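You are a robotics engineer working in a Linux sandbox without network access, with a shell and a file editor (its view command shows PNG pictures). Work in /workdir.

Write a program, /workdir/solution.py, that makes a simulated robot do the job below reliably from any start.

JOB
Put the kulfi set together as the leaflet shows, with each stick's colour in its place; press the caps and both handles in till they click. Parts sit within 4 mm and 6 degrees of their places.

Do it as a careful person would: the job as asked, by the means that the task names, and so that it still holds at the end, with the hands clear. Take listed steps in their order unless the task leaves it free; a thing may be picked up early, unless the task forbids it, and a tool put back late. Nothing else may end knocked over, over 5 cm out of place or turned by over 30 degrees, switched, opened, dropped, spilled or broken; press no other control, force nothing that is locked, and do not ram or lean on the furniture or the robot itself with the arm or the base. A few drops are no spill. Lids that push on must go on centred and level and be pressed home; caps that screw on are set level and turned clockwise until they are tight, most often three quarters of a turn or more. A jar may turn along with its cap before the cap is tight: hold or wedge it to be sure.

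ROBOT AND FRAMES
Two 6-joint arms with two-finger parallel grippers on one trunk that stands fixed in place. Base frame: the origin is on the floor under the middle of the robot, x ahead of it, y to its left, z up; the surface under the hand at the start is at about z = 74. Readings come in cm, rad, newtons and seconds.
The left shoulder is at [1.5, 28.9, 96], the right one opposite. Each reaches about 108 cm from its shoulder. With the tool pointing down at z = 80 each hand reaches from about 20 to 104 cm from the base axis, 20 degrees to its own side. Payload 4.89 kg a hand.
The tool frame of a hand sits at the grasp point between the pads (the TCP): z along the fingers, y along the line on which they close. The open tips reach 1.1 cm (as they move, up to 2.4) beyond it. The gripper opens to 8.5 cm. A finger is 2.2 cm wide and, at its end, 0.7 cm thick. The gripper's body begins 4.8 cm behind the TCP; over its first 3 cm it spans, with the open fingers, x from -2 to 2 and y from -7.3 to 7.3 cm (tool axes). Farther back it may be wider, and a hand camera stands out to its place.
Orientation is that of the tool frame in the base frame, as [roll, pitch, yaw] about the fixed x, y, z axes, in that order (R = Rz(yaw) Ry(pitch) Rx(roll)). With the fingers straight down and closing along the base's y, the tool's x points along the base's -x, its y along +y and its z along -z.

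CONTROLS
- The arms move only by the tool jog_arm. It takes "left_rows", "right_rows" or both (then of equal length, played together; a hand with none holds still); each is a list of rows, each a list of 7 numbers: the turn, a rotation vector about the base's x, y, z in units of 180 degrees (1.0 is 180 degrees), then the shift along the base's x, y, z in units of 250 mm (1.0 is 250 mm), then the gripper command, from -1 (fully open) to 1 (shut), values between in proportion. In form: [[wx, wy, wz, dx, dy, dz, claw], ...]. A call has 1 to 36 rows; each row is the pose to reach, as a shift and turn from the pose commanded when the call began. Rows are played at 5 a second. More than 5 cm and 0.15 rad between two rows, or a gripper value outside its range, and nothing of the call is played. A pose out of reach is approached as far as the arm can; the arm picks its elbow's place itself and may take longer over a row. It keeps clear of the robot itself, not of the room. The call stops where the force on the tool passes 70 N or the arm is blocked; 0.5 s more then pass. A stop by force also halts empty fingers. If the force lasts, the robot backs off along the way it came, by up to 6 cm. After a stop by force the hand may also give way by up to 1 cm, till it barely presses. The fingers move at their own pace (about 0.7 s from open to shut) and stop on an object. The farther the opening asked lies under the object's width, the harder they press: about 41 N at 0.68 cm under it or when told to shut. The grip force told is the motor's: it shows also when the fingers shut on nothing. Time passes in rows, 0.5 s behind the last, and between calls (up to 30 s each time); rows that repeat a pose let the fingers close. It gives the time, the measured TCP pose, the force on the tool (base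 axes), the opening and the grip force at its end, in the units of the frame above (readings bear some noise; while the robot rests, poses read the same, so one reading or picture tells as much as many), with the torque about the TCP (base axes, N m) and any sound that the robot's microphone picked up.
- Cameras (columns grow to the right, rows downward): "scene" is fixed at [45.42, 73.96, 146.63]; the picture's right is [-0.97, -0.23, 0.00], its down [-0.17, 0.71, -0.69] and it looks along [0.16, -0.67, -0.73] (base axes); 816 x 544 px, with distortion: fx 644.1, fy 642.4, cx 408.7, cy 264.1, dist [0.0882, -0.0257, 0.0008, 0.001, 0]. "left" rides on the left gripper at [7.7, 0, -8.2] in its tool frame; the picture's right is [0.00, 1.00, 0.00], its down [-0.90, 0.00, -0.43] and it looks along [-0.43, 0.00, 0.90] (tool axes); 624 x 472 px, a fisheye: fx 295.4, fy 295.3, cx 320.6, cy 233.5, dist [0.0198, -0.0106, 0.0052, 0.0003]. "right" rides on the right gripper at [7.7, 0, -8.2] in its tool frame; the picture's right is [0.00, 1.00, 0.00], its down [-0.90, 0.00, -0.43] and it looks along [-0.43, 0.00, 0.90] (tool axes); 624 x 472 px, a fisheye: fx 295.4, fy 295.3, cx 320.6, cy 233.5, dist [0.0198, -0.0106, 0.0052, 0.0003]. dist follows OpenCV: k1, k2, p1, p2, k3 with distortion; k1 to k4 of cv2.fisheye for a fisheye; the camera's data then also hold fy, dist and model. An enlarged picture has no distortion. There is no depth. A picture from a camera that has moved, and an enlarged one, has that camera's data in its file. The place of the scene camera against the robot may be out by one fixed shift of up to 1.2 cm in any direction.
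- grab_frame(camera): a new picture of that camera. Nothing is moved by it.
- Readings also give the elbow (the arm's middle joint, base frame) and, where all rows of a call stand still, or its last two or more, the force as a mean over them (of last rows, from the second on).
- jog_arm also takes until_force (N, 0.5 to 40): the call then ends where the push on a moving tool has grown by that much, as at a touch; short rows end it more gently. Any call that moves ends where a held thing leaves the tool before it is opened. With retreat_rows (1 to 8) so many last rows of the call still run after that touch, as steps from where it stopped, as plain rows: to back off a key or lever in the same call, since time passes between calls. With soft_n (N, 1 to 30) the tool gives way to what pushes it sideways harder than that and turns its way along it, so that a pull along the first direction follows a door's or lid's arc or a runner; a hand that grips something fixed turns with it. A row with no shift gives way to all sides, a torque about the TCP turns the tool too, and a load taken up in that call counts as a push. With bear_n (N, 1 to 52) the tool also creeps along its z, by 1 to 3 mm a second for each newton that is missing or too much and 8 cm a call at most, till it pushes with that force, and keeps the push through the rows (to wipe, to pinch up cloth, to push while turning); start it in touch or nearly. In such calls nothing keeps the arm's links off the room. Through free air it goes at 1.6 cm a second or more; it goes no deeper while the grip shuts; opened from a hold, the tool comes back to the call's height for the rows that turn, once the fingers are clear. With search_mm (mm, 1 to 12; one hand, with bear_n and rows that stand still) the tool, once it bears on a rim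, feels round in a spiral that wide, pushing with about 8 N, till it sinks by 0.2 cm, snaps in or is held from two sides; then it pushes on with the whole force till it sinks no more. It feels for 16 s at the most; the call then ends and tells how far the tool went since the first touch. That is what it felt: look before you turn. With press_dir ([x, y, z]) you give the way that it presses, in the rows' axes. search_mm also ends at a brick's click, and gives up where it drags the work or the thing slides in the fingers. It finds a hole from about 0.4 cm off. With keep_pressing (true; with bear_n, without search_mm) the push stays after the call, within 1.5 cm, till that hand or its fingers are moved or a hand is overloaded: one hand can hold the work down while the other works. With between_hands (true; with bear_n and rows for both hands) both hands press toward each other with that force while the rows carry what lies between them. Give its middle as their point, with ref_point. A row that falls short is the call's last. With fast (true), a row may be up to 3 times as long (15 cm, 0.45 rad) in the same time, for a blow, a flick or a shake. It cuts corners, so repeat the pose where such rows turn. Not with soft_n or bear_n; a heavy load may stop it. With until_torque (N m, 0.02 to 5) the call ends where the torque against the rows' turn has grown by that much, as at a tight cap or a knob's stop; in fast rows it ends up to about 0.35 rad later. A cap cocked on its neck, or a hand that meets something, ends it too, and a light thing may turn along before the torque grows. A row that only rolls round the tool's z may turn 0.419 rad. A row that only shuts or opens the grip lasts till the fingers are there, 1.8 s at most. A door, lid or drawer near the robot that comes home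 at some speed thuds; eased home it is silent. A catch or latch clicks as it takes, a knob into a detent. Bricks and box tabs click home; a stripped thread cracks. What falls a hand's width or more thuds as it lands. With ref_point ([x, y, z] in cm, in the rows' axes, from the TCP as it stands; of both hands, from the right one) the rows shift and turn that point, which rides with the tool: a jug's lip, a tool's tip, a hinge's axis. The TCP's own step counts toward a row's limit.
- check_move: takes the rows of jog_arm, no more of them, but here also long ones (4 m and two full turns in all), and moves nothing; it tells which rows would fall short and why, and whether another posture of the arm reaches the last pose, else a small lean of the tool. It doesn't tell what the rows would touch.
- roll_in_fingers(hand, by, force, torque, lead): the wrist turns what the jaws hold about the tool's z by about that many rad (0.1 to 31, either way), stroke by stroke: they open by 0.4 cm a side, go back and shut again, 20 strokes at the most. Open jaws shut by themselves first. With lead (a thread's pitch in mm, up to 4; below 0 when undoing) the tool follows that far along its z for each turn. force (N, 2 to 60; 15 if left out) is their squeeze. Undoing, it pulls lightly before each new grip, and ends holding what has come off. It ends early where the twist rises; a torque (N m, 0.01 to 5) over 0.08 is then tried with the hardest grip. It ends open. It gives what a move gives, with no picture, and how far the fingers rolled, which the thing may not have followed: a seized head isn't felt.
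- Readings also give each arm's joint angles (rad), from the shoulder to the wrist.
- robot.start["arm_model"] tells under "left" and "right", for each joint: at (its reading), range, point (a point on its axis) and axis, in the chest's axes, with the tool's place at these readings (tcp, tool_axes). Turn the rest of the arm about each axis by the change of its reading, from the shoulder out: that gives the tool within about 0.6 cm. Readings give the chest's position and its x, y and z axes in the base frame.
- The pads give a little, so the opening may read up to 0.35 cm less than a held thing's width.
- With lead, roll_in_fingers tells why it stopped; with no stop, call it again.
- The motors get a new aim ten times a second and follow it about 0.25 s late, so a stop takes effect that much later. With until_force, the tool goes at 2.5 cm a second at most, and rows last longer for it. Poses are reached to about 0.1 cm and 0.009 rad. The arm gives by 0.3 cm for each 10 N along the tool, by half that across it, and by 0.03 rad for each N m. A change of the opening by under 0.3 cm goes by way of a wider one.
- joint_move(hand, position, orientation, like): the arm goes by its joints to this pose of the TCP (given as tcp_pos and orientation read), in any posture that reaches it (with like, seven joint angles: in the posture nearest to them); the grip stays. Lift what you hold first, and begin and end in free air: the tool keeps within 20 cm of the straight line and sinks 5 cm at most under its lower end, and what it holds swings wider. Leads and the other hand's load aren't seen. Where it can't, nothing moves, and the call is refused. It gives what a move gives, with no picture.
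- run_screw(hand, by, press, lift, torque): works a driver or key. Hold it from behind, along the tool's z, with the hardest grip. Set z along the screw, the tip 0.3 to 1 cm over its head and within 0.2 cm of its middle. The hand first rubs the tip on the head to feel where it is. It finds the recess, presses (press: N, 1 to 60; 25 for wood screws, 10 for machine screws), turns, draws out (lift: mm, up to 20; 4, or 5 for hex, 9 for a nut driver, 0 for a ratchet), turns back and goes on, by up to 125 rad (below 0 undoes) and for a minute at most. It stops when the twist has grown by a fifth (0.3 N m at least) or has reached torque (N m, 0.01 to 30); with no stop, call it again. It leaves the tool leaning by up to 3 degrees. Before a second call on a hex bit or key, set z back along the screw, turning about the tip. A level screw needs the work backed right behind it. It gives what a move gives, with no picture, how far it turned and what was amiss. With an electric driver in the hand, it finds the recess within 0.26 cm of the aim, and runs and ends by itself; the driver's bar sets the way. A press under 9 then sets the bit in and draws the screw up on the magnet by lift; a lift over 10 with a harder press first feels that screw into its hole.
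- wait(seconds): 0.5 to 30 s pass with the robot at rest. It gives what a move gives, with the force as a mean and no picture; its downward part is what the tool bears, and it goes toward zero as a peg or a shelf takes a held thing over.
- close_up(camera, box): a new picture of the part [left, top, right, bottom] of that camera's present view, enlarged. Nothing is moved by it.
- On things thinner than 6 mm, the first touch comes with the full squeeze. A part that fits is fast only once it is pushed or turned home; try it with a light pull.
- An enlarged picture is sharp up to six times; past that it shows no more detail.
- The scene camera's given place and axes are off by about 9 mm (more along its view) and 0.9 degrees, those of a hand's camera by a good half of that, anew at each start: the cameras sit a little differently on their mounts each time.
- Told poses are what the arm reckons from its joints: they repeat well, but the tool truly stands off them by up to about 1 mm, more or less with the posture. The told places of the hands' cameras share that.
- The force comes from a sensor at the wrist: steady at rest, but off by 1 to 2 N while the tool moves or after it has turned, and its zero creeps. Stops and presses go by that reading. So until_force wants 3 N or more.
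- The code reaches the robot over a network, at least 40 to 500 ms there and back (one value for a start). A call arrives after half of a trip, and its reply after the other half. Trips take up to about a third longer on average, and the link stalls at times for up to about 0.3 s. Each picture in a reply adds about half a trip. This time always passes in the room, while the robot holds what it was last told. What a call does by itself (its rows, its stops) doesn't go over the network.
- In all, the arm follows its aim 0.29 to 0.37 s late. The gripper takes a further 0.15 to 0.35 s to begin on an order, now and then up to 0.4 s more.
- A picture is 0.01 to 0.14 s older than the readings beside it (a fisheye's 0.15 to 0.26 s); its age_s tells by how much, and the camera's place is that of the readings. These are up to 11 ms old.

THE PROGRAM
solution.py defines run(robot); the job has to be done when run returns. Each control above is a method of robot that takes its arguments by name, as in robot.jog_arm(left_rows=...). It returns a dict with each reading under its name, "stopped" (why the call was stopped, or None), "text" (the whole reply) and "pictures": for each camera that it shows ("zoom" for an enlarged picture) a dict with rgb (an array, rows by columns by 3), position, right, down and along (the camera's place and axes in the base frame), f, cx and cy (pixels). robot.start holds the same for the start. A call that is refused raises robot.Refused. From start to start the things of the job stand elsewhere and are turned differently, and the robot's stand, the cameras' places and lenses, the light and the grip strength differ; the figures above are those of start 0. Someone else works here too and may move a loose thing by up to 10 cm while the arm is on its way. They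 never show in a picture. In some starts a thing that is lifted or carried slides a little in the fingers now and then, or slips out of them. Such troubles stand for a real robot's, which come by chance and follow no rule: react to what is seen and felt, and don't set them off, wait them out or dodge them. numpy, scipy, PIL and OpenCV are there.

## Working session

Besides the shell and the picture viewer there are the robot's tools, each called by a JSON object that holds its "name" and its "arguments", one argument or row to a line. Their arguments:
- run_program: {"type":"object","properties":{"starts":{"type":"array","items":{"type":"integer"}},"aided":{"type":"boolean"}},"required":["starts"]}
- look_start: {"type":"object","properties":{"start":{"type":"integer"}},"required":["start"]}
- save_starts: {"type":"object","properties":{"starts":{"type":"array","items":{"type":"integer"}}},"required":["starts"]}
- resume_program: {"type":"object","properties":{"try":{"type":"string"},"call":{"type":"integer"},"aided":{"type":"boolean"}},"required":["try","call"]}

Start 0 reads:
time_s: 0.0
left_tcp_pos: [65.2, 7.53, 100.79]
left_orientation: [-3.141, 0.0, -3.141]
left_ft_force: [0.0, 0.0, 0.0]
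left_torque: [0.0, 0.0, 0.0]
left_opening: 8.53
left_grasp_force: 0.0
left_joint angles: [0.33, 0.464, 0.0, 1.339, 1.803, 1.571, 0.33]
left_elbow: [23.8, 35.21, 134.0]
right_tcp_pos: [47.24, -37.34, 103.84]
right_orientation: [-3.141, 0.0, 3.14]
right_ft_force: [0.0, 0.0, 0.0]
right_torque: [0.0, 0.0, 0.0]
right_opening: 8.53
right_grasp_force: 0.0
right_joint angles: [-0.218, -0.208, 0.0, 2.025, 1.817, 1.571, -0.216]
right_elbow: [-2.39, -39.4, 137.6]
chest position: [0.02, 0.0, 95.99]
chest axes: [[1.0, 0.0004, 0.0], [-0.0004, 1.0, 0.0], [0.0, 0.0, 1.0]]
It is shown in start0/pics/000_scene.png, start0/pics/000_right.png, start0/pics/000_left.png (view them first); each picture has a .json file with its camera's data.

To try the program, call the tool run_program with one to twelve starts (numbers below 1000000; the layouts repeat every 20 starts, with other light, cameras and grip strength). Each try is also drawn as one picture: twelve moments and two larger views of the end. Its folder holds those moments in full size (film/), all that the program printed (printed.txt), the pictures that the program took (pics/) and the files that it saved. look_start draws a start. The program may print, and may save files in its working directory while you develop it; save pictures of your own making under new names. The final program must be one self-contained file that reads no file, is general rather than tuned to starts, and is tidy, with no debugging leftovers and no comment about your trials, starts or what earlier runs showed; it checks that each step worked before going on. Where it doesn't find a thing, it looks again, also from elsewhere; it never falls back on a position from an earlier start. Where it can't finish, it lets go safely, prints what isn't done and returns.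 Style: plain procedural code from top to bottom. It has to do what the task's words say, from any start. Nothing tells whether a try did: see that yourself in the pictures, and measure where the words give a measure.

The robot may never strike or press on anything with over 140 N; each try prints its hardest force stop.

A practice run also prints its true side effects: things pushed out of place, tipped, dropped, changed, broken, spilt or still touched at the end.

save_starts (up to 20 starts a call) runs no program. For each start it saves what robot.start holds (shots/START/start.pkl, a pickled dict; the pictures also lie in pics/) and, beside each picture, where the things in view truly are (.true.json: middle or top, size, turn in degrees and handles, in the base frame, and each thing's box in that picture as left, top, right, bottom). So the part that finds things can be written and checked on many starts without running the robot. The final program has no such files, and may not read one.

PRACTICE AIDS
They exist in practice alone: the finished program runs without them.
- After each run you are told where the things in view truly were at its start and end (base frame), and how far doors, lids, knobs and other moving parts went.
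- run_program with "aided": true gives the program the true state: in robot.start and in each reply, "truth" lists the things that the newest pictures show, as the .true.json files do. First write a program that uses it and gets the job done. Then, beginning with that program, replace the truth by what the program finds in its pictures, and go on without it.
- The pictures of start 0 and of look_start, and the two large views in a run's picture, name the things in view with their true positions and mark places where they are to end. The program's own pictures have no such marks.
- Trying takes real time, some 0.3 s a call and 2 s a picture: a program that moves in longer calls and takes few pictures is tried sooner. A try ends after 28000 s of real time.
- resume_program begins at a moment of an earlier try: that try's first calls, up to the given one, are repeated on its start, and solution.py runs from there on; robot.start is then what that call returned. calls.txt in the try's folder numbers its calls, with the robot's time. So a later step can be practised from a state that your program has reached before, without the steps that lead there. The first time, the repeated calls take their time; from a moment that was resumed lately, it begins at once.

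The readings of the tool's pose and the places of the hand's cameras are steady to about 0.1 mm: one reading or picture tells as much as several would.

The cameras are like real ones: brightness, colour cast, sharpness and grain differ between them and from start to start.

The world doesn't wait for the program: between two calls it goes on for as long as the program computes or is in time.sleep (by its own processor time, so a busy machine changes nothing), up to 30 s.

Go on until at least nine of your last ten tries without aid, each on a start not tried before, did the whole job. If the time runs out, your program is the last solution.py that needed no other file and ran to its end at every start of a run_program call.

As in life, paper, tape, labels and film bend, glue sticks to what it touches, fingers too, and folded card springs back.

```bash
cd /workdir; ls -laR . | head -60; cat start0/pics/*.json; nproc; free -g; python3 -c "import cv2, scipy, numpy; print(cv2.__version__, scipy.__version__, numpy.__version__)"
```

```text
.:
total 16
drwxr-xr-x  4 agent agent 4096 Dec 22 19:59 .
drwxr-xr-x 22 root  root  4096 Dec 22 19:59 ..
drwxr-xr-x  2 agent agent 4096 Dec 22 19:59 pics
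drwxr-xr-x  3 agent agent 4096 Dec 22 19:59 start0

./pics:
total 8
drwxr-xr-x 2 agent agent 4096 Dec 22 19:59 .
drwxr-xr-x 4 agent agent 4096 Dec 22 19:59 ..

./start0:
total 12
drwxr-xr-x 3 agent agent 4096 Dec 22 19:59 .
drwxr-xr-x 4 agent agent 4096 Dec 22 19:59 ..
drwxr-xr-x 2 agent agent 4096 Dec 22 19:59 pics

./start0/pics:
total 1372
drwxr-xr-x 2 agent agent   4096 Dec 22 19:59 .
drwxr-xr-x 3 agent agent   4096 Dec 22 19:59 ..
-rw-r--r-- 1 agent agent    268 Jan  1  1970 000_left.json
-rw-r--r-- 1 agent agent 416724 Jan  1  1970 000_left.png
-rw-r--r-- 1 agent agent    268 Jan  1  1970 000_right.json
-rw-r--r-- 1 agent agent 383598 Jan  1  1970 000_right.png
-rw-r--r-- 1 agent agent    272 Jan  1  1970 000_scene.json
-rw-r--r-- 1 agent agent 581121 Jan  1  1970 000_scene.png
{"position": [57.45, 7.48, 108.99], "right": [-0.0008, 1.0, -0.0016], "down": [0.903, 0.0014, 0.4296], "along": [0.4296, -0.0011, -0.903], "f": 295.4, "cx": 320.6, "cy": 233.5, "fy": 295.3, "dist": [0.0198, -0.0106, 0.0052, 0.0003], "model": "fisheye", "age_s": 0.192}{"position": [39.42, -37.44, 111.94], "right": [0.0006, 1.0, 0.0], "down": [0.9032, -0.0006, 0.4293], "along": [0.4293, -0.0003, -0.9032], "f": 295.4, "cx": 320.6, "cy": 233.5, "fy": 295.3, "dist": [0.0198, -0.0106, 0.0052, 0.0003], "model": "fisheye", "age_s": 0.219}{"position": [45.42, 73.96, 146.63], "right": [-0.9735, -0.2285, 0.0], "down": [-0.1659, 0.7065, -0.688], "along": [0.1572, -0.6698, -0.7257], "f": 644.1, "cx": 408.7, "cy": 264.1, "fy": 642.4, "dist": [0.0882, -0.0257, 0.0008, 0.001, 0], "model": "radial", "age_s": 0.11}2
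               total        used        free      shared  buff/cache   available
Mem:               3           0           3           0           0           3
Swap:              0           0           0
4.12.0 1.16.1 2.3.5
```

View /workdir/start0/pics/000_scene.png

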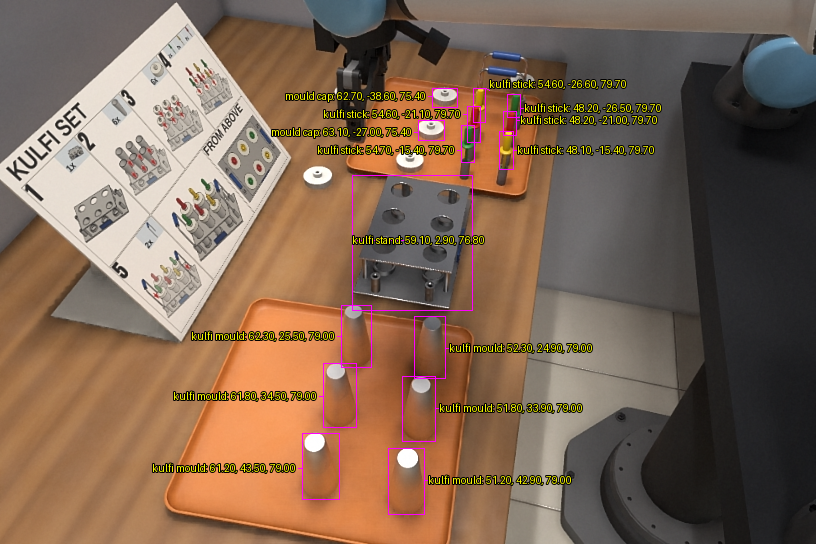

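View /workdir/start0/pics/000_right.png

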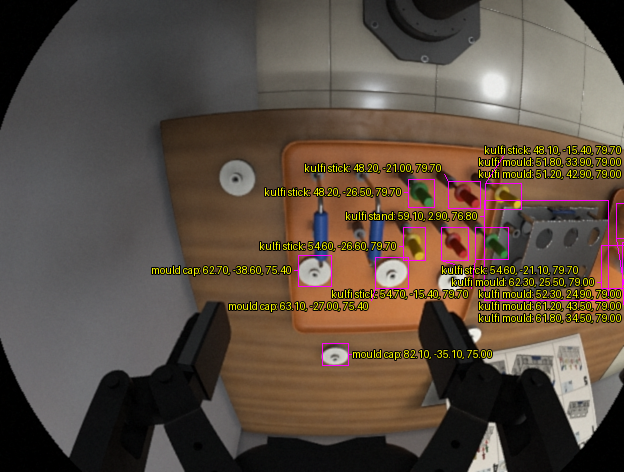

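View /workdir/start0/pics/000_left.png

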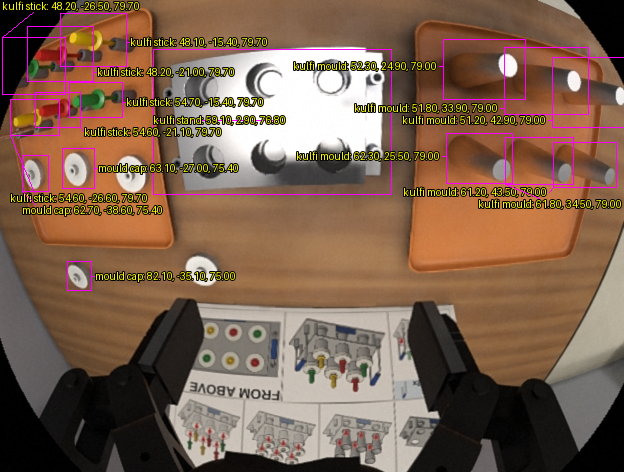

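{"name": "save_starts", "arguments": {
  "starts": [0,1,2,3,4,5,6,7,8,9,10,11,12,13,14,15,16,17,18,19]
}}

```text
shots/0: start.pkl, pics/000_scene.true.json, pics/000_right.true.json, pics/000_left.true.json
shots/1: start.pkl, pics/000_scene.true.json, pics/000_right.true.json, pics/000_left.true.json
shots/2: start.pkl, pics/000_scene.true.json, pics/000_right.true.json, pics/000_left.true.json
shots/3: start.pkl, pics/000_scene.true.json, pics/000_right.true.json, pics/000_left.true.json
shots/4: start.pkl, pics/000_scene.true.json, pics/000_right.true.json, pics/000_left.true.json
shots/5: start.pkl, pics/000_scene.true.json, pics/000_right.true.json, pics/000_left.true.json
shots/6: start.pkl, pics/000_scene.true.json, pics/000_right.true.json, pics/000_left.true.json
shots/7: start.pkl, pics/000_scene.true.json, pics/000_right.true.json, pics/000_left.true.json
shots/8: start.pkl, pics/000_scene.true.json, pics/000_right.true.json, pics/000_left.true.json
shots/9: start.pkl, pics/000_scene.true.json, pics/000_right.true.json, pics/000_left.true.json
shots/10: start.pkl, pics/000_scene.true.json, pics/000_right.true.json, pics/000_left.true.json
shots/11: start.pkl, pics/000_scene.true.json, pics/000_right.true.json, pics/000_left.true.json
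shots/12: start.pkl, pics/000_scene.true.json, pics/000_right.true.json, pics/000_left.true.json
shots/13: start.pkl, pics/000_scene.true.json, pics/000_right.true.json, pics/000_left.true.json
shots/14: start.pkl, pics/000_scene.true.json, pics/000_right.true.json, pics/000_left.true.json
shots/15: start.pkl, pics/000_scene.true.json, pics/000_right.true.json, pics/000_left.true.json
shots/16: start.pkl, pics/000_scene.true.json, pics/000_right.true.json, pics/000_left.true.json
shots/17: start.pkl, pics/000_scene.true.json, pics/000_right.true.json, pics/000_left.true.json
shots/18: start.pkl, pics/000_scene.true.json, pics/000_right.true.json, pics/000_left.true.json
shots/19: start.pkl, pics/000_scene.true.json, pics/000_right.true.json, pics/000_left.true.json
```

```bash
cd /workdir; ls -R shots/0; cat shots/0/pics/000_scene.true.json; echo; cat shots/0/pics/000_right.true.json; echo; cat shots/0/pics/000_left.true.json; python3 -c "
import pickle,pprint
d=pickle.load(open('shots/0/start.pkl','rb'))
for k,v in d.items():
    if k=='pictures':
        for c,p in v.items(): print(c,{a:(b.shape if hasattr(b,'shape') else b) for a,b in p.items()})
    else: print(k, v)
"
```

```text
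shots/0:
pics
start.pkl

shots/0/pics:
000_left.json
000_left.png
000_left.true.json
000_right.json
000_right.png
000_right.true.json
000_scene.json
000_scene.png
000_scene.true.json
{"time_s": 0.0, "things": [{"name": "kulfi stand", "centre": [59.1, 2.9, 76.8], "size": [24.4, 14.4, 5.6], "yaw": -88.0, "tilt": 0, "foot_top_z": [74.0, 79.6], "box": [352, 175, 472, 310]}, {"name": "kulfi mould", "centre": [51.2, 42.9, 79.0], "size": [4.1, 4.1, 9.2], "yaw": -87.0, "tilt": 180, "foot_top_z": [74.4, 83.6], "box": [388, 448, 424, 514]}, {"name": "kulfi stick", "centre": [54.6, -21.1, 79.7], "size": [2.2, 2.2, 10.6], "yaw": -90.0, "tilt": 1, "foot_top_z": [74.4, 85.0], "box": [467, 106, 480, 142]}, {"name": "kulfi mould", "centre": [51.8, 33.9, 79.0], "size": [4.1, 4.1, 9.2], "yaw": -87.0, "tilt": 180, "foot_top_z": [74.4, 83.6], "box": [402, 376, 435, 441]}, {"name": "kulfi stick", "centre": [48.1, -15.4, 79.7], "size": [2.2, 2.2, 10.6], "yaw": -90.0, "tilt": 1, "foot_top_z": [74.4, 85.0], "box": [499, 131, 513, 169]}, {"name": "kulfi mould", "centre": [52.3, 24.9, 79.0], "size": [4.1, 4.1, 9.2], "yaw": -87.0, "tilt": 180, "foot_top_z": [74.4, 83.6], "box": [414, 316, 445, 378]}, {"name": "kulfi stick", "centre": [48.2, -26.5, 79.7], "size": [2.2, 2.2, 10.6], "yaw": -90.0, "tilt": 1, "foot_top_z": [74.4, 85.0], "box": [507, 94, 520, 117]}, {"name": "kulfi mould", "centre": [61.2, 43.5, 79.0], "size": [4.1, 4.1, 9.2], "yaw": -87.0, "tilt": 180, "foot_top_z": [74.4, 83.6], "box": [302, 433, 339, 499]}, {"name": "kulfi stick", "centre": [54.7, -15.4, 79.7], "size": [2.2, 2.2, 10.6], "yaw": -90.0, "tilt": 1, "foot_top_z": [74.4, 85.0], "box": [461, 125, 474, 162]}, {"name": "kulfi mould", "centre": [61.8, 34.5, 79.0], "size": [4.1, 4.1, 9.2], "yaw": -87.0, "tilt": 180, "foot_top_z":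 [74.4, 83.6], "box": [323, 363, 356, 427]}, {"name": "kulfi stick", "centre": [48.2, -21.0, 79.7], "size": [2.2, 2.2, 10.6], "yaw": -90.0, "tilt": 1, "foot_top_z": [74.4, 85.0], "box": [503, 111, 516, 135]}, {"name": "kulfi mould", "centre": [62.3, 25.5, 79.0], "size": [4.1, 4.1, 9.2], "yaw": -87.0, "tilt": 180, "foot_top_z": [74.4, 83.6], "box": [341, 305, 371, 367]}, {"name": "kulfi stick", "centre": [54.6, -26.6, 79.7], "size": [2.2, 2.2, 10.6], "yaw": -90.0, "tilt": 1, "foot_top_z": [74.4, 85.0], "box": [473, 88, 485, 122]}, {"name": "mould cap", "centre": [82.1, -35.1, 75.0], "size": [4.9, 4.9, 2.0], "yaw": -26.0, "tilt": 0, "foot_top_z": [74.0, 76.0]}, {"name": "mould cap", "centre": [63.1, -27.0, 75.4], "size": [4.9, 4.9, 2.0], "yaw": -90.0, "tilt": 0, "foot_top_z": [74.4, 76.4], "box": [418, 120, 444, 140]}, {"name": "mould cap", "centre": [62.7, -38.6, 75.4], "size": [4.9, 4.9, 2.0], "yaw": 14.0, "tilt": 0, "foot_top_z": [74.4, 76.4], "box": [432, 88, 457, 107]}]}
{"time_s": 0.0, "things": [{"name": "kulfi stand", "centre": [59.1, 2.9, 76.8], "size": [24.4, 14.4, 5.6], "yaw": -88.0, "tilt": 0, "foot_top_z": [74.0, 79.6], "box": [484, 200, 608, 300]}, {"name": "kulfi mould", "centre": [51.2, 42.9, 79.0], "size": [4.1, 4.1, 9.2], "yaw": -87.0, "tilt": 180, "foot_top_z": [74.4, 83.6], "box": [654, 202, 662, 216]}, {"name": "kulfi stick", "centre": [54.6, -21.1, 79.7], "size": [2.2, 2.2, 10.6], "yaw": -90.0, "tilt": 1, "foot_top_z": [74.4, 85.0], "box": [441, 227, 468, 260]}, {"name": "kulfi mould", "centre": [51.8, 33.9, 79.0], "size": [4.1, 4.1, 9.2], "yaw": -87.0, "tilt": 180, "foot_top_z": [74.4, 83.6], "box": [637, 202, 662, 231]}, {"name": "kulfi stick", "centre": [48.1, -15.4, 79.7], "size": [2.2, 2.2, 10.6], "yaw": -90.0, "tilt": 1, "foot_top_z": [74.4, 85.0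], "box": [485, 183, 521, 209]}, {"name": "kulfi mould", "centre": [52.3, 24.9, 79.0], "size": [4.1, 4.1, 9.2], "yaw": -87.0, "tilt": 180, "foot_top_z": [74.4, 83.6], "box": [616, 203, 656, 238]}, {"name": "kulfi stick", "centre": [48.2, -26.5, 79.7], "size": [2.2, 2.2, 10.6], "yaw": -90.0, "tilt": 1, "foot_top_z": [74.4, 85.0], "box": [408, 179, 434, 207]}, {"name": "kulfi mould", "centre": [61.2, 43.5, 79.0], "size": [4.1, 4.1, 9.2], "yaw": -87.0, "tilt": 180, "foot_top_z": [74.4, 83.6], "box": [640, 240, 662, 270]}, {"name": "kulfi stick", "centre": [54.7, -15.4, 79.7], "size": [2.2, 2.2, 10.6], "yaw": -90.0, "tilt": 1, "foot_top_z": [74.4, 85.0], "box": [475, 227, 508, 259]}, {"name": "kulfi mould", "centre": [61.8, 34.5, 79.0], "size": [4.1, 4.1, 9.2], "yaw": -87.0, "tilt": 180, "foot_top_z": [74.4, 83.6], "box": [622, 242, 659, 282]}, {"name": "kulfi stick", "centre": [48.2, -21.0, 79.7], "size": [2.2, 2.2, 10.6], "yaw": -90.0, "tilt": 1, "foot_top_z": [74.4, 85.0], "box": [448, 181, 480, 208]}, {"name": "kulfi mould", "centre": [62.3, 25.5, 79.0], "size": [4.1, 4.1, 9.2], "yaw": -87.0, "tilt": 180, "foot_top_z": [74.4, 83.6], "box": [601, 245, 641, 288]}, {"name": "kulfi stick", "centre": [54.6, -26.6, 79.7], "size": [2.2, 2.2, 10.6], "yaw": -90.0, "tilt": 1, "foot_top_z": [74.4, 85.0], "box": [403, 227, 425, 260]}, {"name": "mould cap", "centre": [82.1, -35.1, 75.0], "size": [4.9, 4.9, 2.0], "yaw": -26.0, "tilt": 0, "foot_top_z": [74.0, 76.0], "box": [322, 343, 348, 365]}, {"name": "mould cap", "centre": [63.1, -27.0, 75.4], "size": [4.9, 4.9, 2.0], "yaw": -90.0, "tilt": 0, "foot_top_z": [74.4, 76.4], "box": [375, 257, 408, 288]}, {"name": "mould cap", "centre": [62.7, -38.6, 75.4], "size": [4.9, 4.9, 2.0], "yaw": 14.0, "tilt": 0, "foot_top_z": [74.4, 76.4], "box":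 [298, 255, 331, 286]}]}
{"time_s": 0.0, "things": [{"name": "kulfi stand", "centre": [59.1, 2.9, 76.8], "size": [24.4, 14.4, 5.6], "yaw": -88.0, "tilt": 0, "foot_top_z": [74.0, 79.6], "box": [153, 49, 391, 194]}, {"name": "kulfi mould", "centre": [51.2, 42.9, 79.0], "size": [4.1, 4.1, 9.2], "yaw": -87.0, "tilt": 180, "foot_top_z": [74.4, 83.6], "box": [552, 57, 632, 127]}, {"name": "kulfi stick", "centre": [54.6, -21.1, 79.7], "size": [2.2, 2.2, 10.6], "yaw": -90.0, "tilt": 1, "foot_top_z": [74.4, 85.0], "box": [35, 92, 80, 127]}, {"name": "kulfi mould", "centre": [51.8, 33.9, 79.0], "size": [4.1, 4.1, 9.2], "yaw": -87.0, "tilt": 180, "foot_top_z": [74.4, 83.6], "box": [504, 47, 588, 114]}, {"name": "kulfi stick", "centre": [48.1, -15.4, 79.7], "size": [2.2, 2.2, 10.6], "yaw": -90.0, "tilt": 1, "foot_top_z": [74.4, 85.0], "box": [60, 13, 126, 66]}, {"name": "kulfi mould", "centre": [52.3, 24.9, 79.0], "size": [4.1, 4.1, 9.2], "yaw": -87.0, "tilt": 180, "foot_top_z": [74.4, 83.6], "box": [443, 39, 525, 99]}, {"name": "kulfi stick", "centre": [48.2, -26.5, 79.7], "size": [2.2, 2.2, 10.6], "yaw": -90.0, "tilt": 1, "foot_top_z": [74.4, 85.0], "box": [2, 37, 65, 94]}, {"name": "kulfi mould", "centre": [61.2, 43.5, 79.0], "size": [4.1, 4.1, 9.2], "yaw": -87.0, "tilt": 180, "foot_top_z": [74.4, 83.6], "box": [553, 142, 616, 187]}, {"name": "kulfi stick", "centre": [54.7, -15.4, 79.7], "size": [2.2, 2.2, 10.6], "yaw": -90.0, "tilt": 1, "foot_top_z": [74.4, 85.0], "box": [69, 82, 122, 117]}, {"name": "kulfi mould", "centre": [61.8, 34.5, 79.0], "size": [4.1, 4.1, 9.2], "yaw": -87.0, "tilt": 180, "foot_top_z": [74.4, 83.6], "box": [505, 137, 573, 184]}, {"name": "kulfi stick", "centre": [48.2, -21.0, 79.7], "size": [2.2, 2.2, 10.6], "yaw": -90.0, "tilt": 1, "foot_top_z": [74.4, 85.0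], "box": [27, 26, 93, 81]}, {"name": "kulfi mould", "centre": [62.3, 25.5, 79.0], "size": [4.1, 4.1, 9.2], "yaw": -87.0, "tilt": 180, "foot_top_z": [74.4, 83.6], "box": [446, 133, 512, 183]}, {"name": "kulfi stick", "centre": [54.6, -26.6, 79.7], "size": [2.2, 2.2, 10.6], "yaw": -90.0, "tilt": 1, "foot_top_z": [74.4, 85.0], "box": [10, 99, 59, 135]}, {"name": "mould cap", "centre": [82.1, -35.1, 75.0], "size": [4.9, 4.9, 2.0], "yaw": -26.0, "tilt": 0, "foot_top_z": [74.0, 76.0], "box": [67, 261, 91, 290]}, {"name": "mould cap", "centre": [63.1, -27.0, 75.4], "size": [4.9, 4.9, 2.0], "yaw": -90.0, "tilt": 0, "foot_top_z": [74.4, 76.4], "box": [62, 148, 94, 188]}, {"name": "mould cap", "centre": [62.7, -38.6, 75.4], "size": [4.9, 4.9, 2.0], "yaw": 14.0, "tilt": 0, "foot_top_z": [74.4, 76.4], "box": [22, 155, 48, 191]}]}stopped None
text time_s: 0.0
left_tcp_pos: [65.2, 7.53, 100.79]
left_orientation: [-3.141, 0.0, -3.141]
left_ft_force: [0.0, 0.0, 0.0]
left_torque: [0.0, 0.0, 0.0]
left_opening: 8.53
left_grasp_force: 0.0
left_joint angles: [0.33, 0.464, 0.0, 1.339, 1.803, 1.571, 0.33]
left_elbow: [23.8, 35.21, 134.0]
right_tcp_pos: [47.24, -37.34, 103.84]
right_orientation: [-3.141, 0.0, 3.14]
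right_ft_force: [0.0, 0.0, 0.0]
right_torque: [0.0, 0.0, 0.0]
right_opening: 8.53
right_grasp_force: 0.0
right_joint angles: [-0.218, -0.208, 0.0, 2.025, 1.817, 1.571, -0.216]
right_elbow: [-2.39, -39.4, 137.6]
chest position: [0.02, 0.0, 95.99]
chest axes: [[1.0, 0.0004, 0.0], [-0.0004, 1.0, 0.0], [0.0, 0.0, 1.0]]
time_s 0.0
left_tcp_pos [65.2, 7.53, 100.79]
left_orientation [-3.141, 0.0, -3.141]
left_ft_force [0.0, 0.0, 0.0]
left_torque [0.0, 0.0, 0.0]
left_opening 8.53
left_grasp_force 0.0
left_joint angles [0.33, 0.464, 0.0, 1.339, 1.803, 1.571, 0.33]
left_elbow [23.8, 35.21, 134.0]
right_tcp_pos [47.24, -37.34, 103.84]
right_orientation [-3.141, 0.0, 3.14]
right_ft_force [0.0, 0.0, 0.0]
right_torque [0.0, 0.0, 0.0]
right_opening 8.53
right_grasp_force 0.0
right_joint angles [-0.218, -0.208, 0.0, 2.025, 1.817, 1.571, -0.216]
right_elbow [-2.39, -39.4, 137.6]
chest position [0.02, 0.0, 95.99]
chest axes [[1.0, 0.0004, 0.0], [-0.0004, 1.0, 0.0], [0.0, 0.0, 1.0]]
scene {'position': (3,), 'right': (3,), 'down': (3,), 'along': (3,), 'f': 644.1, 'cx': 408.7, 'cy': 264.1, 'fy': 642.4, 'dist': (5,), 'model': 'radial', 'age_s': 0.11, 'rgb': (544, 816, 3)}
right {'position': (3,), 'right': (3,), 'down': (3,), 'along': (3,), 'f': 295.4, 'cx': 320.6, 'cy': 233.5, 'fy': 295.3, 'dist': (4,), 'model': 'fisheye', 'age_s': 0.219, 'rgb': (472, 624, 3)}
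left {'position': (3,), 'right': (3,), 'down': (3,), 'along': (3,), 'f': 295.4, 'cx': 320.6, 'cy': 233.5, 'fy': 295.3, 'dist': (4,), 'model': 'fisheye', 'age_s': 0.192, 'rgb': (472, 624, 3)}
arm_model {'left': {'at': [0.33039, 0.46408, 0.0, 1.33867, 1.8031, 1.5701, 0.33039], 'range': [[-2.96706, 2.96706], [-1.65806, 1.95477], [0.0, 0.0], [0.03491, 2.86234], [-1.15192, 4.76475], [-2.96706, 2.96706], [-3.05433, 3.05433]], 'point': [[6.0, 42.0, 0.0], [1.52, 28.95, 0.0], [1.52, 28.95, 0.0], [23.77, 35.17, 38.01], [59.85, 22.79, 28.99], [55.73, 10.77, 28.99], [65.19, 7.52, 19.0]], 'axis': [[0.0, 0.0, -1.0], [0.3245, 0.9459, 0.0], [0.0, 0.0, 0.0], [0.3245, 0.9459, 0.0], [-0.3245, -0.9459, 0.0], [0.9459, -0.3245, 0.0003], [0.0, 0.0008, 1.0]], 'slides': [False, False, False, False, False, False, False], 'tcp': [65.19, 7.51, 4.79], 'tool_axes': [[-1.0, 0.0001, 0.0], [0.0001, 1.0, -0.0008], [0.0, -0.0008, -1.0]]}, 'right': {'at': [-0.21729, -0.20804, 0.0, 2.02458, 1.81619, 1.5701, -0.21572], 'range': [[-2.96706, 2.96706], [-1.65806, 1.95477], [0.0, 0.0], [0.03491, 2.86234], [-1.15192, 4.76475], [-2.96706, 2.96706], [-3.05433, 3.05433]], 'point': [[6.0, -42.0, 0.0], [8.98, -28.52, 0.0], [8.98, -28.52, 0.0], [-2.42, -39.42, 41.58], [34.71, -47.62, 32.05], [37.44, -35.22, 32.05], [47.21, -37.37, 22.04]], 'axis': [[0.0, 0.0, 1.0], [0.2156, 0.9765, 0.0], [0.0, 0.0, 0.0], [0.2156, 0.9765, 0.0], [-0.2156, -0.9765, 0.0], [-0.9765, 0.2156, 0.0003], [-0.0002, 0.0007, -1.0]], 'slides': [False, False, False, False, False, False, False], 'tcp': [47.2, -37.36, 7.84], 'tool_axes': [[-1.0, 0.0016, 0.0002], [0.0016, 1.0, 0.0007], [-0.0002, 0.0007, -1.0]]}}
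```

```bash
cd /workdir; mkdir -p v; cat > mont.py <<'E'
import sys
from PIL import Image, ImageDraw
def mont(files, out, cols, scale=1.0, labels=None):
    ims=[Image.open(f).convert('RGB') if isinstance(f,str) else Image.fromarray(f) for f in files]
    w=int(max(i.width for i in ims)*scale); h=int(max(i.height for i in ims)*scale)
    rows=(len(ims)+cols-1)//cols
    M=Image.new('RGB',(w*cols,h*rows))
    for k,i in enumerate(ims):
        i=i.resize((int(i.width*scale),int(i.height*scale)),Image.LANCZOS)
        l = labels[k] if labels else (files[k][-24:] if isinstance(files[k],str) else str(k))
        d=ImageDraw.Draw(i); d.rectangle([0,0,6*len(l)+4,12],fill=(0,0,0)); d.text((2,0),l,fill=(255,255,0))
        M.paste(i,((k%cols)*w,(k//cols)*h))
    M.save(out)
if __name__=='__main__':
    mont(sys.argv[4:],sys.argv[1],int(sys.argv[2]),float(sys.argv[3]))
E
python3 mont.py v/m1.png 2 1 shots/{0,1,2,3,4,5}/pics/000_scene.png
python3 mont.py v/m2.png 3 0.75 shots/{6,7,8,9,10,11,12,13,14}/pics/000_scene.png
python3 mont.py v/m3.png 3 0.75 shots/{15,16,17,18,19}/pics/000_scene.png
python3 - <<'E'
import json,pickle
for s in range(20):
    T={}
    for c in ['scene','left','right']:
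        for t in json.load(open(f'shots/{s}/pics/000_{c}.true.json'))['things']:
            T[(t['name'],tuple(t['centre']))]=t
    d=pickle.load(open(f'shots/{s}/start.pkl','rb'))
    print('==',s,d['left_tcp_pos'],d['right_tcp_pos'],d['chest position'],d['pictures']['scene']['position'])
    by={}
    for (n,c),t in T.items(): by.setdefault(n,[]).append(t)
    for n,l in by.items():
        print('  ',n,l[0]['size'],[ (*t['centre'],t['yaw'],t['tilt']) if n!='kulfi stick' and n!='kulfi mould' else tuple(t['centre'][:2]) for t in l], {t['centre'][2] for t in l},{t['tilt'] for t in l})
E
```

```text
== 0 [65.2, 7.53, 100.79] [47.24, -37.34, 103.84] [0.02, 0.0, 95.99] [ 45.42  73.96 146.63]
   kulfi stand [24.4, 14.4, 5.6] [(59.1, 2.9, 76.8, -88.0, 0)] {76.8} {0}
   kulfi mould [4.1, 4.1, 9.2] [(51.2, 42.9), (51.8, 33.9), (52.3, 24.9), (61.2, 43.5), (61.8, 34.5), (62.3, 25.5)] {79.0} {180}
   kulfi stick [2.2, 2.2, 10.6] [(54.6, -21.1), (48.1, -15.4), (48.2, -26.5), (54.7, -15.4), (48.2, -21.0), (54.6, -26.6)] {79.7} {1}
   mould cap [4.9, 4.9, 2.0] [(82.1, -35.1, 75.0, -26.0, 0), (63.1, -27.0, 75.4, -90.0, 0), (62.7, -38.6, 75.4, 14.0, 0)] {75.4, 75.0} {0}
== 1 [54.91, 11.27, 102.72] [57.46, -41.58, 100.67] [-0.03, 0.0, 96.01] [  3.71 123.11 191.35]
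   kulfi stand [24.4, 14.4, 5.6] [(79.7, 3.3, 76.8, 101.0, 0)] {76.8} {0}
   kulfi mould [4.1, 4.1, 9.2] [(62.4, 44.8), (61.7, 35.9), (61.0, 26.9), (72.4, 44.0), (71.7, 35.0), (70.9, 26.1)] {79.0} {180}
   kulfi stick [2.2, 2.2, 10.6] [(64.6, -21.1), (58.1, -15.4), (58.2, -26.5), (64.7, -15.4), (58.2, -21.0), (64.6, -26.6)] {79.7} {1}
   mould cap [4.9, 4.9, 2.0] [(60.7, 8.7, 75.0, -97.0, 0), (71.4, -32.8, 75.4, -40.0, 0), (92.5, -33.8, 75.0, -145.0, 0)] {75.4, 75.0} {0}
== 2 [64.4, 5.76, 100.16] [40.8, -38.44, 104.4] [0.02, 0.0, 96.0] [ 30.13  68.48 153.49]
   kulfi stand [24.4, 14.4, 5.6] [(65.1, 6.4, 76.8, 175.0, 0)] {76.8} {0}
   kulfi mould [4.1, 4.1, 9.2] [(51.3, 46.1), (50.4, 37.1), (49.5, 28.2), (61.2, 45.1), (60.3, 36.1), (59.5, 27.2)] {79.0} {180}
   kulfi stick [2.2, 2.2, 10.6] [(54.6, -21.1), (48.1, -15.4), (48.2, -26.5), (54.6, -15.4), (48.2, -21.0), (54.6, -26.6)] {79.7} {1}
   mould cap [4.9, 4.9, 2.0] [(72.6, -7.0, 75.0, -70.0, 0), (43.3, -5.4, 75.0, 38.0, 0), (61.1, -33.9, 75.4, 71.0, 0)] {75.4, 75.0} {0}
== 3 [56.02, 2.34, 103.61] [51.85, -40.7, 107.0] [0.01, 0.01, 96.0] [ 11.53  -2.72 219.51]
   kulfi stand [24.4, 14.4, 5.6] [(60.3, 2.6, 76.8, 180.0, 0)] {76.8} {0}
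   kulfi mould [4.1, 4.1, 9.2] [(46.8, 36.1), (46.8, 27.1), (46.7, 18.1), (56.8, 36.1), (56.8, 27.1), (56.7, 18.1)] {79.0} {180}
   kulfi stick [2.2, 2.2, 10.6] [(49.6, -26.1), (43.1, -20.4), (43.2, -31.5), (49.7, -20.4), (43.2, -26.0), (49.6, -31.6)] {79.7} {1}
   mould cap [4.9, 4.9, 2.0] [(55.1, -28.7, 75.4, -8.0, 0), (55.3, -40.3, 75.4, 109.0, 0), (82.8, -27.6, 75.0, -132.0, 0)] {75.0, 75.4} {0}
== 4 [55.93, 4.2, 106.04] [46.09, -40.35, 104.54] [0.03, -0.0, 96.0] [ 15.86  74.29 121.14]
   kulfi stand [24.4, 14.4, 5.6] [(49.1, -1.0, 76.8, -150.0, 0)] {76.8} {0}
   kulfi mould [4.1, 4.1, 9.2] [(47.0, 37.9), (47.7, 28.9), (48.3, 20.0), (57.0, 38.6), (57.6, 29.7), (58.3, 20.7)] {79.0} {180}
   kulfi stick [2.2, 2.2, 10.6] [(49.6, -25.9), (43.1, -20.6), (43.0, -31.5), (49.6, -20.6), (43.0, -26.0), (49.6, -31.4)] {79.7} {1}
   mould cap [4.9, 4.9, 2.0] [(67.3, -22.6, 75.4, -49.0, 0), (68.5, -5.7, 75.0, -134.0, 0), (51.9, -54.5, 75.0, 124.0, 0)] {75.0, 75.4} {0}
== 5 [54.23, 14.21, 106.67] [54.11, -39.02, 106.56] [0.02, -0.0, 95.99] [-12.79  68.57 230.69]
   kulfi stand [24.4, 14.4, 5.6] [(67.5, 2.0, 76.8, -2.0, 0)] {76.8} {0}
   kulfi mould [4.1, 4.1, 9.2] [(50.3, 42.4), (51.2, 33.4), (52.0, 24.5), (60.3, 43.3), (61.1, 34.4), (62.0, 25.4)] {79.0} {180}
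   kulfi stick [2.2, 2.2, 10.6] [(54.6, -21.1), (48.1, -15.4), (48.2, -26.5), (54.6, -15.4), (48.2, -21.0), (54.6, -26.6)] {79.7} {1}
   mould cap [4.9, 4.9, 2.0] [(83.8, -24.7, 75.0, -96.0, 0), (53.4, -49.6, 75.0, 157.0, 0), (69.4, -19.0, 75.4, -144.0, 0)] {75.4, 75.0} {0}
== 6 [54.05, 14.87, 108.8] [64.35, -40.62, 109.39] [-0.01, 0.02, 95.99] [ 39.99 -29.84 185.43]
   kulfi stand [24.4, 14.4, 5.6] [(71.6, 7.6, 76.8, 175.0, 0)] {76.8} {0}
   kulfi mould [4.1, 4.1, 9.2] [(56.0, 44.2), (55.2, 35.2), (54.4, 26.3), (66.0, 43.3), (65.2, 34.3), (64.4, 25.3)] {79.0} {180}
   kulfi stick [2.2, 2.2, 10.6] [(59.6, -21.1), (53.1, -15.4), (53.2, -26.5), (59.6, -15.4), (53.2, -21.0), (59.6, -26.6)] {79.7} {1}
   mould cap [4.9, 4.9, 2.0] [(86.9, -40.8, 75.0, -35.0, 0), (67.7, -24.0, 75.4, -170.0, 0), (70.0, -32.7, 75.4, 143.0, 0)] {75.4, 75.0} {0}
== 7 [55.93, 3.35, 106.03] [49.2, -58.55, 101.38] [0.02, -0.0, 95.99] [ 52.15 -44.02 182.72]
   kulfi stand [24.4, 14.4, 5.6] [(65.1, -7.5, 76.8, -90.0, 0)] {76.8} {0}
   kulfi mould [4.1, 4.1, 9.2] [(56.9, 34.1), (55.9, 25.2), (54.9, 16.2), (66.8, 33.0), (65.8, 24.1), (64.8, 15.1)] {79.0} {180}
   kulfi stick [2.2, 2.2, 10.6] [(59.6, -31.1), (53.1, -25.4), (53.2, -36.5), (59.7, -25.4), (53.2, -31.0), (59.6, -36.6)] {79.7} {1}
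   mould cap [4.9, 4.9, 2.0] [(52.5, -3.0, 75.0, 98.0, 0), (66.4, -25.4, 75.4, -17.0, 0), (71.9, -56.8, 75.0, -126.0, 0)] {75.4, 75.0} {0}
== 8 [55.51, 7.47, 107.18] [55.22, -42.42, 109.01] [-0.01, 0.0, 96.01] [ 38.11  95.85 172.99]
   kulfi stand [24.4, 14.4, 5.6] [(64.6, 2.3, 76.8, -14.0, 0)] {76.8} {0}
   kulfi mould [4.1, 4.1, 9.2] [(53.5, 40.1), (55.5, 31.3), (57.4, 22.6), (63.3, 42.3), (65.2, 33.5), (67.2, 24.7)] {79.0} {180}
   kulfi stick [2.2, 2.2, 10.6] [(59.6, -21.1), (53.1, -15.4), (53.2, -26.5), (59.6, -15.4), (53.2, -21.0), (59.6, -26.6)] {79.7} {1}
   mould cap [4.9, 4.9, 2.0] [(74.6, -20.5, 75.4, -47.0, 0), (68.1, -50.1, 75.0, -155.0, 0), (65.6, -27.3, 75.4, 75.0, 0)] {75.0, 75.4} {0}
== 9 [54.66, 12.18, 110.03] [60.42, -41.12, 107.91] [-0.02, -0.0, 96.0] [ 17.17 -34.34 170.36]
   kulfi stand [24.4, 14.4, 5.6] [(74.5, 6.7, 76.8, -179.0, 0)] {76.8} {0}
   kulfi mould [4.1, 4.1, 9.2] [(60.3, 45.4), (60.4, 36.4), (60.6, 27.4), (70.3, 45.6), (70.4, 36.6), (70.6, 27.6)] {79.0} {180}
   kulfi stick [2.2, 2.2, 10.6] [(64.6, -21.1), (58.1, -15.4), (58.2, -26.5), (64.6, -15.4), (58.2, -21.0), (64.6, -26.6)] {79.7} {1}
   mould cap [4.9, 4.9, 2.0] [(55.2, -2.8, 75.0, 10.0, 0), (94.1, -31.2, 75.0, -138.0, 0), (78.2, -49.8, 75.0, -89.0, 0)] {75.0} {0}
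== 10 [55.74, 5.48, 107.1] [53.61, -44.42, 106.85] [-0.0, 0.01, 96.0] [ 44.21  70.92 147.59]
   kulfi stand [24.4, 14.4, 5.6] [(71.6, 2.8, 76.8, -89.0, 0)] {76.8} {0}
   kulfi mould [4.1, 4.1, 9.2] [(63.3, 43.4), (62.6, 34.4), (62.0, 25.5), (73.2, 42.7), (72.6, 33.7), (72.0, 24.8)] {79.0} {180}
   kulfi stick [2.2, 2.2, 10.6] [(64.6, -21.1), (58.1, -15.4), (58.2, -26.5), (64.6, -15.4), (58.2, -21.0), (64.6, -26.6)] {79.7} {1}
   mould cap [4.9, 4.9, 2.0] [(80.1, -25.3, 75.4, -159.0, 0), (70.7, -31.7, 75.4, 19.0, 0), (55.4, -47.2, 75.0, 60.0, 0)] {75.0, 75.4} {0}
== 11 [55.91, 3.54, 108.39] [45.31, -51.05, 100.58] [0.01, -0.0, 96.01] [ 20.64  62.32 152.69]
   kulfi stand [24.4, 14.4, 5.6] [(57.5, -1.8, 76.8, 81.0, 0)] {76.8} {0}
   kulfi mould [4.1, 4.1, 9.2] [(52.1, 39.7), (51.6, 30.7), (51.0, 21.7), (62.1, 39.1), (61.5, 30.1), (61.0, 21.1)] {79.0} {180}
   kulfi stick [2.2, 2.2, 10.6] [(54.6, -26.1), (48.1, -20.4), (48.2, -31.5), (54.7, -20.4), (48.2, -26.0), (54.6, -31.6)] {79.7} {1}
   mould cap [4.9, 4.9, 2.0] [(43.4, -7.4, 75.0, -105.0, 0), (60.7, -56.2, 75.0, 36.0, 0), (60.6, -32.7, 75.4, -144.0, 0)] {75.4, 75.0} {0}
== 12 [54.62, 12.67, 105.93] [53.87, -36.21, 106.77] [-0.01, -0.01, 96.0] [ 38.89  76.24 144.08]
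   kulfi stand [24.4, 14.4, 5.6] [(65.6, 3.0, 76.8, -91.0, 0)] {76.8} {0}
   kulfi mould [4.1, 4.1, 9.2] [(55.5, 45.9), (54.7, 36.9), (53.8, 28.0), (65.4, 45.0), (64.6, 36.0), (63.8, 27.1)] {79.0} {180}
   kulfi stick [2.2, 2.2, 10.6] [(59.6, -21.1), (53.1, -15.4), (53.2, -26.5), (59.6, -15.4), (53.2, -21.0), (59.6, -26.6)] {79.7} {1}
   mould cap [4.9, 4.9, 2.0] [(81.2, 2.0, 75.0, 144.0, 0), (63.8, -48.9, 75.0, -134.0, 0), (74.9, -27.5, 75.4, -150.0, 0)] {75.4, 75.0} {0}
== 13 [55.96, 2.41, 107.48] [48.63, -40.05, 101.24] [0.02, 0.03, 95.99] [ 30.37 103.23 157.9 ]
   kulfi stand [24.4, 14.4, 5.6] [(54.5, -2.9, 76.8, 28.0, 0)] {76.8} {0}
   kulfi mould [4.1, 4.1, 9.2] [(48.1, 37.4), (50.0, 28.6), (51.9, 19.8), (57.9, 39.5), (59.8, 30.7), (61.7, 21.9)] {79.0} {180}
   kulfi stick [2.2, 2.2, 10.6] [(54.6, -26.1), (48.1, -20.4), (48.2, -31.5), (54.7, -20.4), (48.2, -26.0), (54.6, -31.6)] {79.7} {1}
   mould cap [4.9, 4.9, 2.0] [(49.0, -54.4, 75.0, -5.0, 0), (69.1, -24.0, 75.4, -141.0, 0), (68.3, -52.4, 75.0, -92.0, 0)] {75.4, 75.0} {0}
== 14 [57.17, 16.1, 109.8] [44.74, -33.81, 103.04] [-0.01, 0.02, 96.0] [ 50.22  74.93 146.89]
   kulfi stand [24.4, 14.4, 5.6] [(76.3, 3.0, 76.8, -96.0, 0)] {76.8} {0}
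   kulfi mould [4.1, 4.1, 9.2] [(57.9, 45.0), (58.5, 36.0), (59.2, 27.0), (67.9, 45.7), (68.5, 36.7), (69.1, 27.7)] {79.0} {180}
   kulfi stick [2.2, 2.2, 10.6] [(64.6, -21.1), (58.1, -15.4), (58.2, -26.5), (64.6, -15.4), (58.2, -21.0), (64.6, -26.6)] {79.7} {1}
   mould cap [4.9, 4.9, 2.0] [(58.4, 11.2, 75.0, 58.0, 0), (73.7, -16.5, 75.4, 8.0, 0), (98.4, -31.0, 75.0, -30.0, 0)] {75.4, 75.0} {0}
== 15 [61.45, 12.81, 107.85] [67.08, -41.19, 102.88] [-0.0, 0.01, 95.99] [ 35.52  -7.65 183.43]
   kulfi stand [24.4, 14.4, 5.6] [(64.4, 3.2, 76.8, -88.0, 0)] {76.8} {0}
   kulfi mould [4.1, 4.1, 9.2] [(56.4, 46.5), (55.7, 37.5), (55.1, 28.5), (66.3, 45.8), (65.7, 36.8), (65.1, 27.8)] {79.0} {180}
   kulfi stick [2.2, 2.2, 10.6] [(59.6, -21.1), (53.1, -15.4), (53.2, -26.5), (59.6, -15.4), (53.2, -21.0), (59.6, -26.6)] {79.7} {1}
   mould cap [4.9, 4.9, 2.0] [(50.4, 0.3, 75.0, -173.0, 0), (85.6, -35.2, 75.0, -96.0, 0), (67.4, -38.8, 75.4, 20.0, 0)] {75.4, 75.0} {0}
== 16 [54.61, 12.2, 109.39] [54.69, -41.27, 105.55] [-0.0, 0.0, 96.01] [ 11.13  64.61 143.94]
   kulfi stand [24.4, 14.4, 5.6] [(75.7, 4.3, 76.8, -93.0, 0)] {76.8} {0}
   kulfi mould [4.1, 4.1, 9.2] [(64.0, 44.1), (64.7, 35.2), (65.3, 26.2), (74.0, 44.9), (74.7, 35.9), (75.3, 26.9)] {79.0} {180}
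   kulfi stick [2.2, 2.2, 10.6] [(68.8, -20.3), (62.4, -14.5), (62.4, -25.6), (68.9, -14.6), (62.4, -20.1), (68.7, -25.8)] {79.7} {1}
   mould cap [4.9, 4.9, 2.0] [(103.2, -37.8, 75.0, 127.0, 0), (83.1, -24.4, 75.4, 160.0, 0), (85.6, -14.3, 75.4, 87.0, 0)] {75.4, 75.0} {0}
== 17 [60.18, 9.58, 107.18] [49.06, -41.8, 103.97] [-0.03, 0.01, 95.99] [ -9.53  87.01 207.79]
   kulfi stand [24.4, 14.4, 5.6] [(77.2, -1.1, 76.8, -93.0, 0)] {76.8} {0}
   kulfi mould [4.1, 4.1, 9.2] [(64.4, 37.8), (64.4, 28.8), (64.4, 19.8), (74.4, 37.8), (74.4, 28.8), (74.4, 19.8)] {79.0} {180}
   kulfi stick [2.2, 2.2, 10.6] [(68.4, -30.5), (61.7, -25.0), (62.2, -36.2), (68.2, -24.8), (62.0, -30.6), (68.6, -36.0)] {79.7} {1}
   mould cap [4.9, 4.9, 2.0] [(78.6, -23.4, 75.4, -77.0, 0), (92.0, -31.4, 75.0, 179.0, 0), (75.5, -37.5, 75.4, -119.0, 0)] {75.0, 75.4} {0}
== 18 [56.03, 1.86, 105.45] [59.87, -50.68, 105.18] [-0.01, -0.0, 96.0] [ 39.41 103.68 160.76]
   kulfi stand [24.4, 14.4, 5.6] [(60.8, 0.2, 76.8, 154.0, 0)] {76.8} {0}
   kulfi mould [4.1, 4.1, 9.2] [(55.5, 38.9), (55.6, 29.9), (55.7, 20.9), (65.5, 39.0), (65.6, 30.0), (65.7, 21.0)] {79.0} {180}
   kulfi stick [2.2, 2.2, 10.6] [(59.6, -26.1), (53.1, -20.4), (53.2, -31.5), (59.7, -20.4), (53.2, -26.0), (59.6, -31.6)] {79.7} {1}
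   mould cap [4.9, 4.9, 2.0] [(74.1, -55.5, 75.0, -113.0, 0), (77.1, -22.4, 75.4, -173.0, 0), (86.4, -32.3, 75.0, -117.0, 0)] {75.4, 75.0} {0}
== 19 [65.04, 8.26, 101.78] [54.26, -47.5, 100.9] [-0.0, 0.01, 96.01] [ 15.24  -7.5  180.07]
   kulfi stand [24.4, 14.4, 5.6] [(57.4, -1.0, 76.8, 1.0, 0)] {76.8} {0}
   kulfi mould [4.1, 4.1, 9.2] [(45.0, 37.1), (45.4, 28.1), (45.7, 19.1), (55.0, 37.5), (55.3, 28.5), (55.7, 19.5)] {79.0} {180}
   kulfi stick [2.2, 2.2, 10.6] [(49.6, -26.1), (43.1, -20.4), (43.2, -31.5), (49.7, -20.4), (43.2, -26.0), (49.6, -31.6)] {79.7} {1}
   mould cap [4.9, 4.9, 2.0] [(60.2, -33.4, 75.4, 85.0, 0), (39.9, -5.9, 75.0, 88.0, 0), (85.7, -40.3, 75.0, 45.0, 0)] {75.0, 75.4} {0}
```

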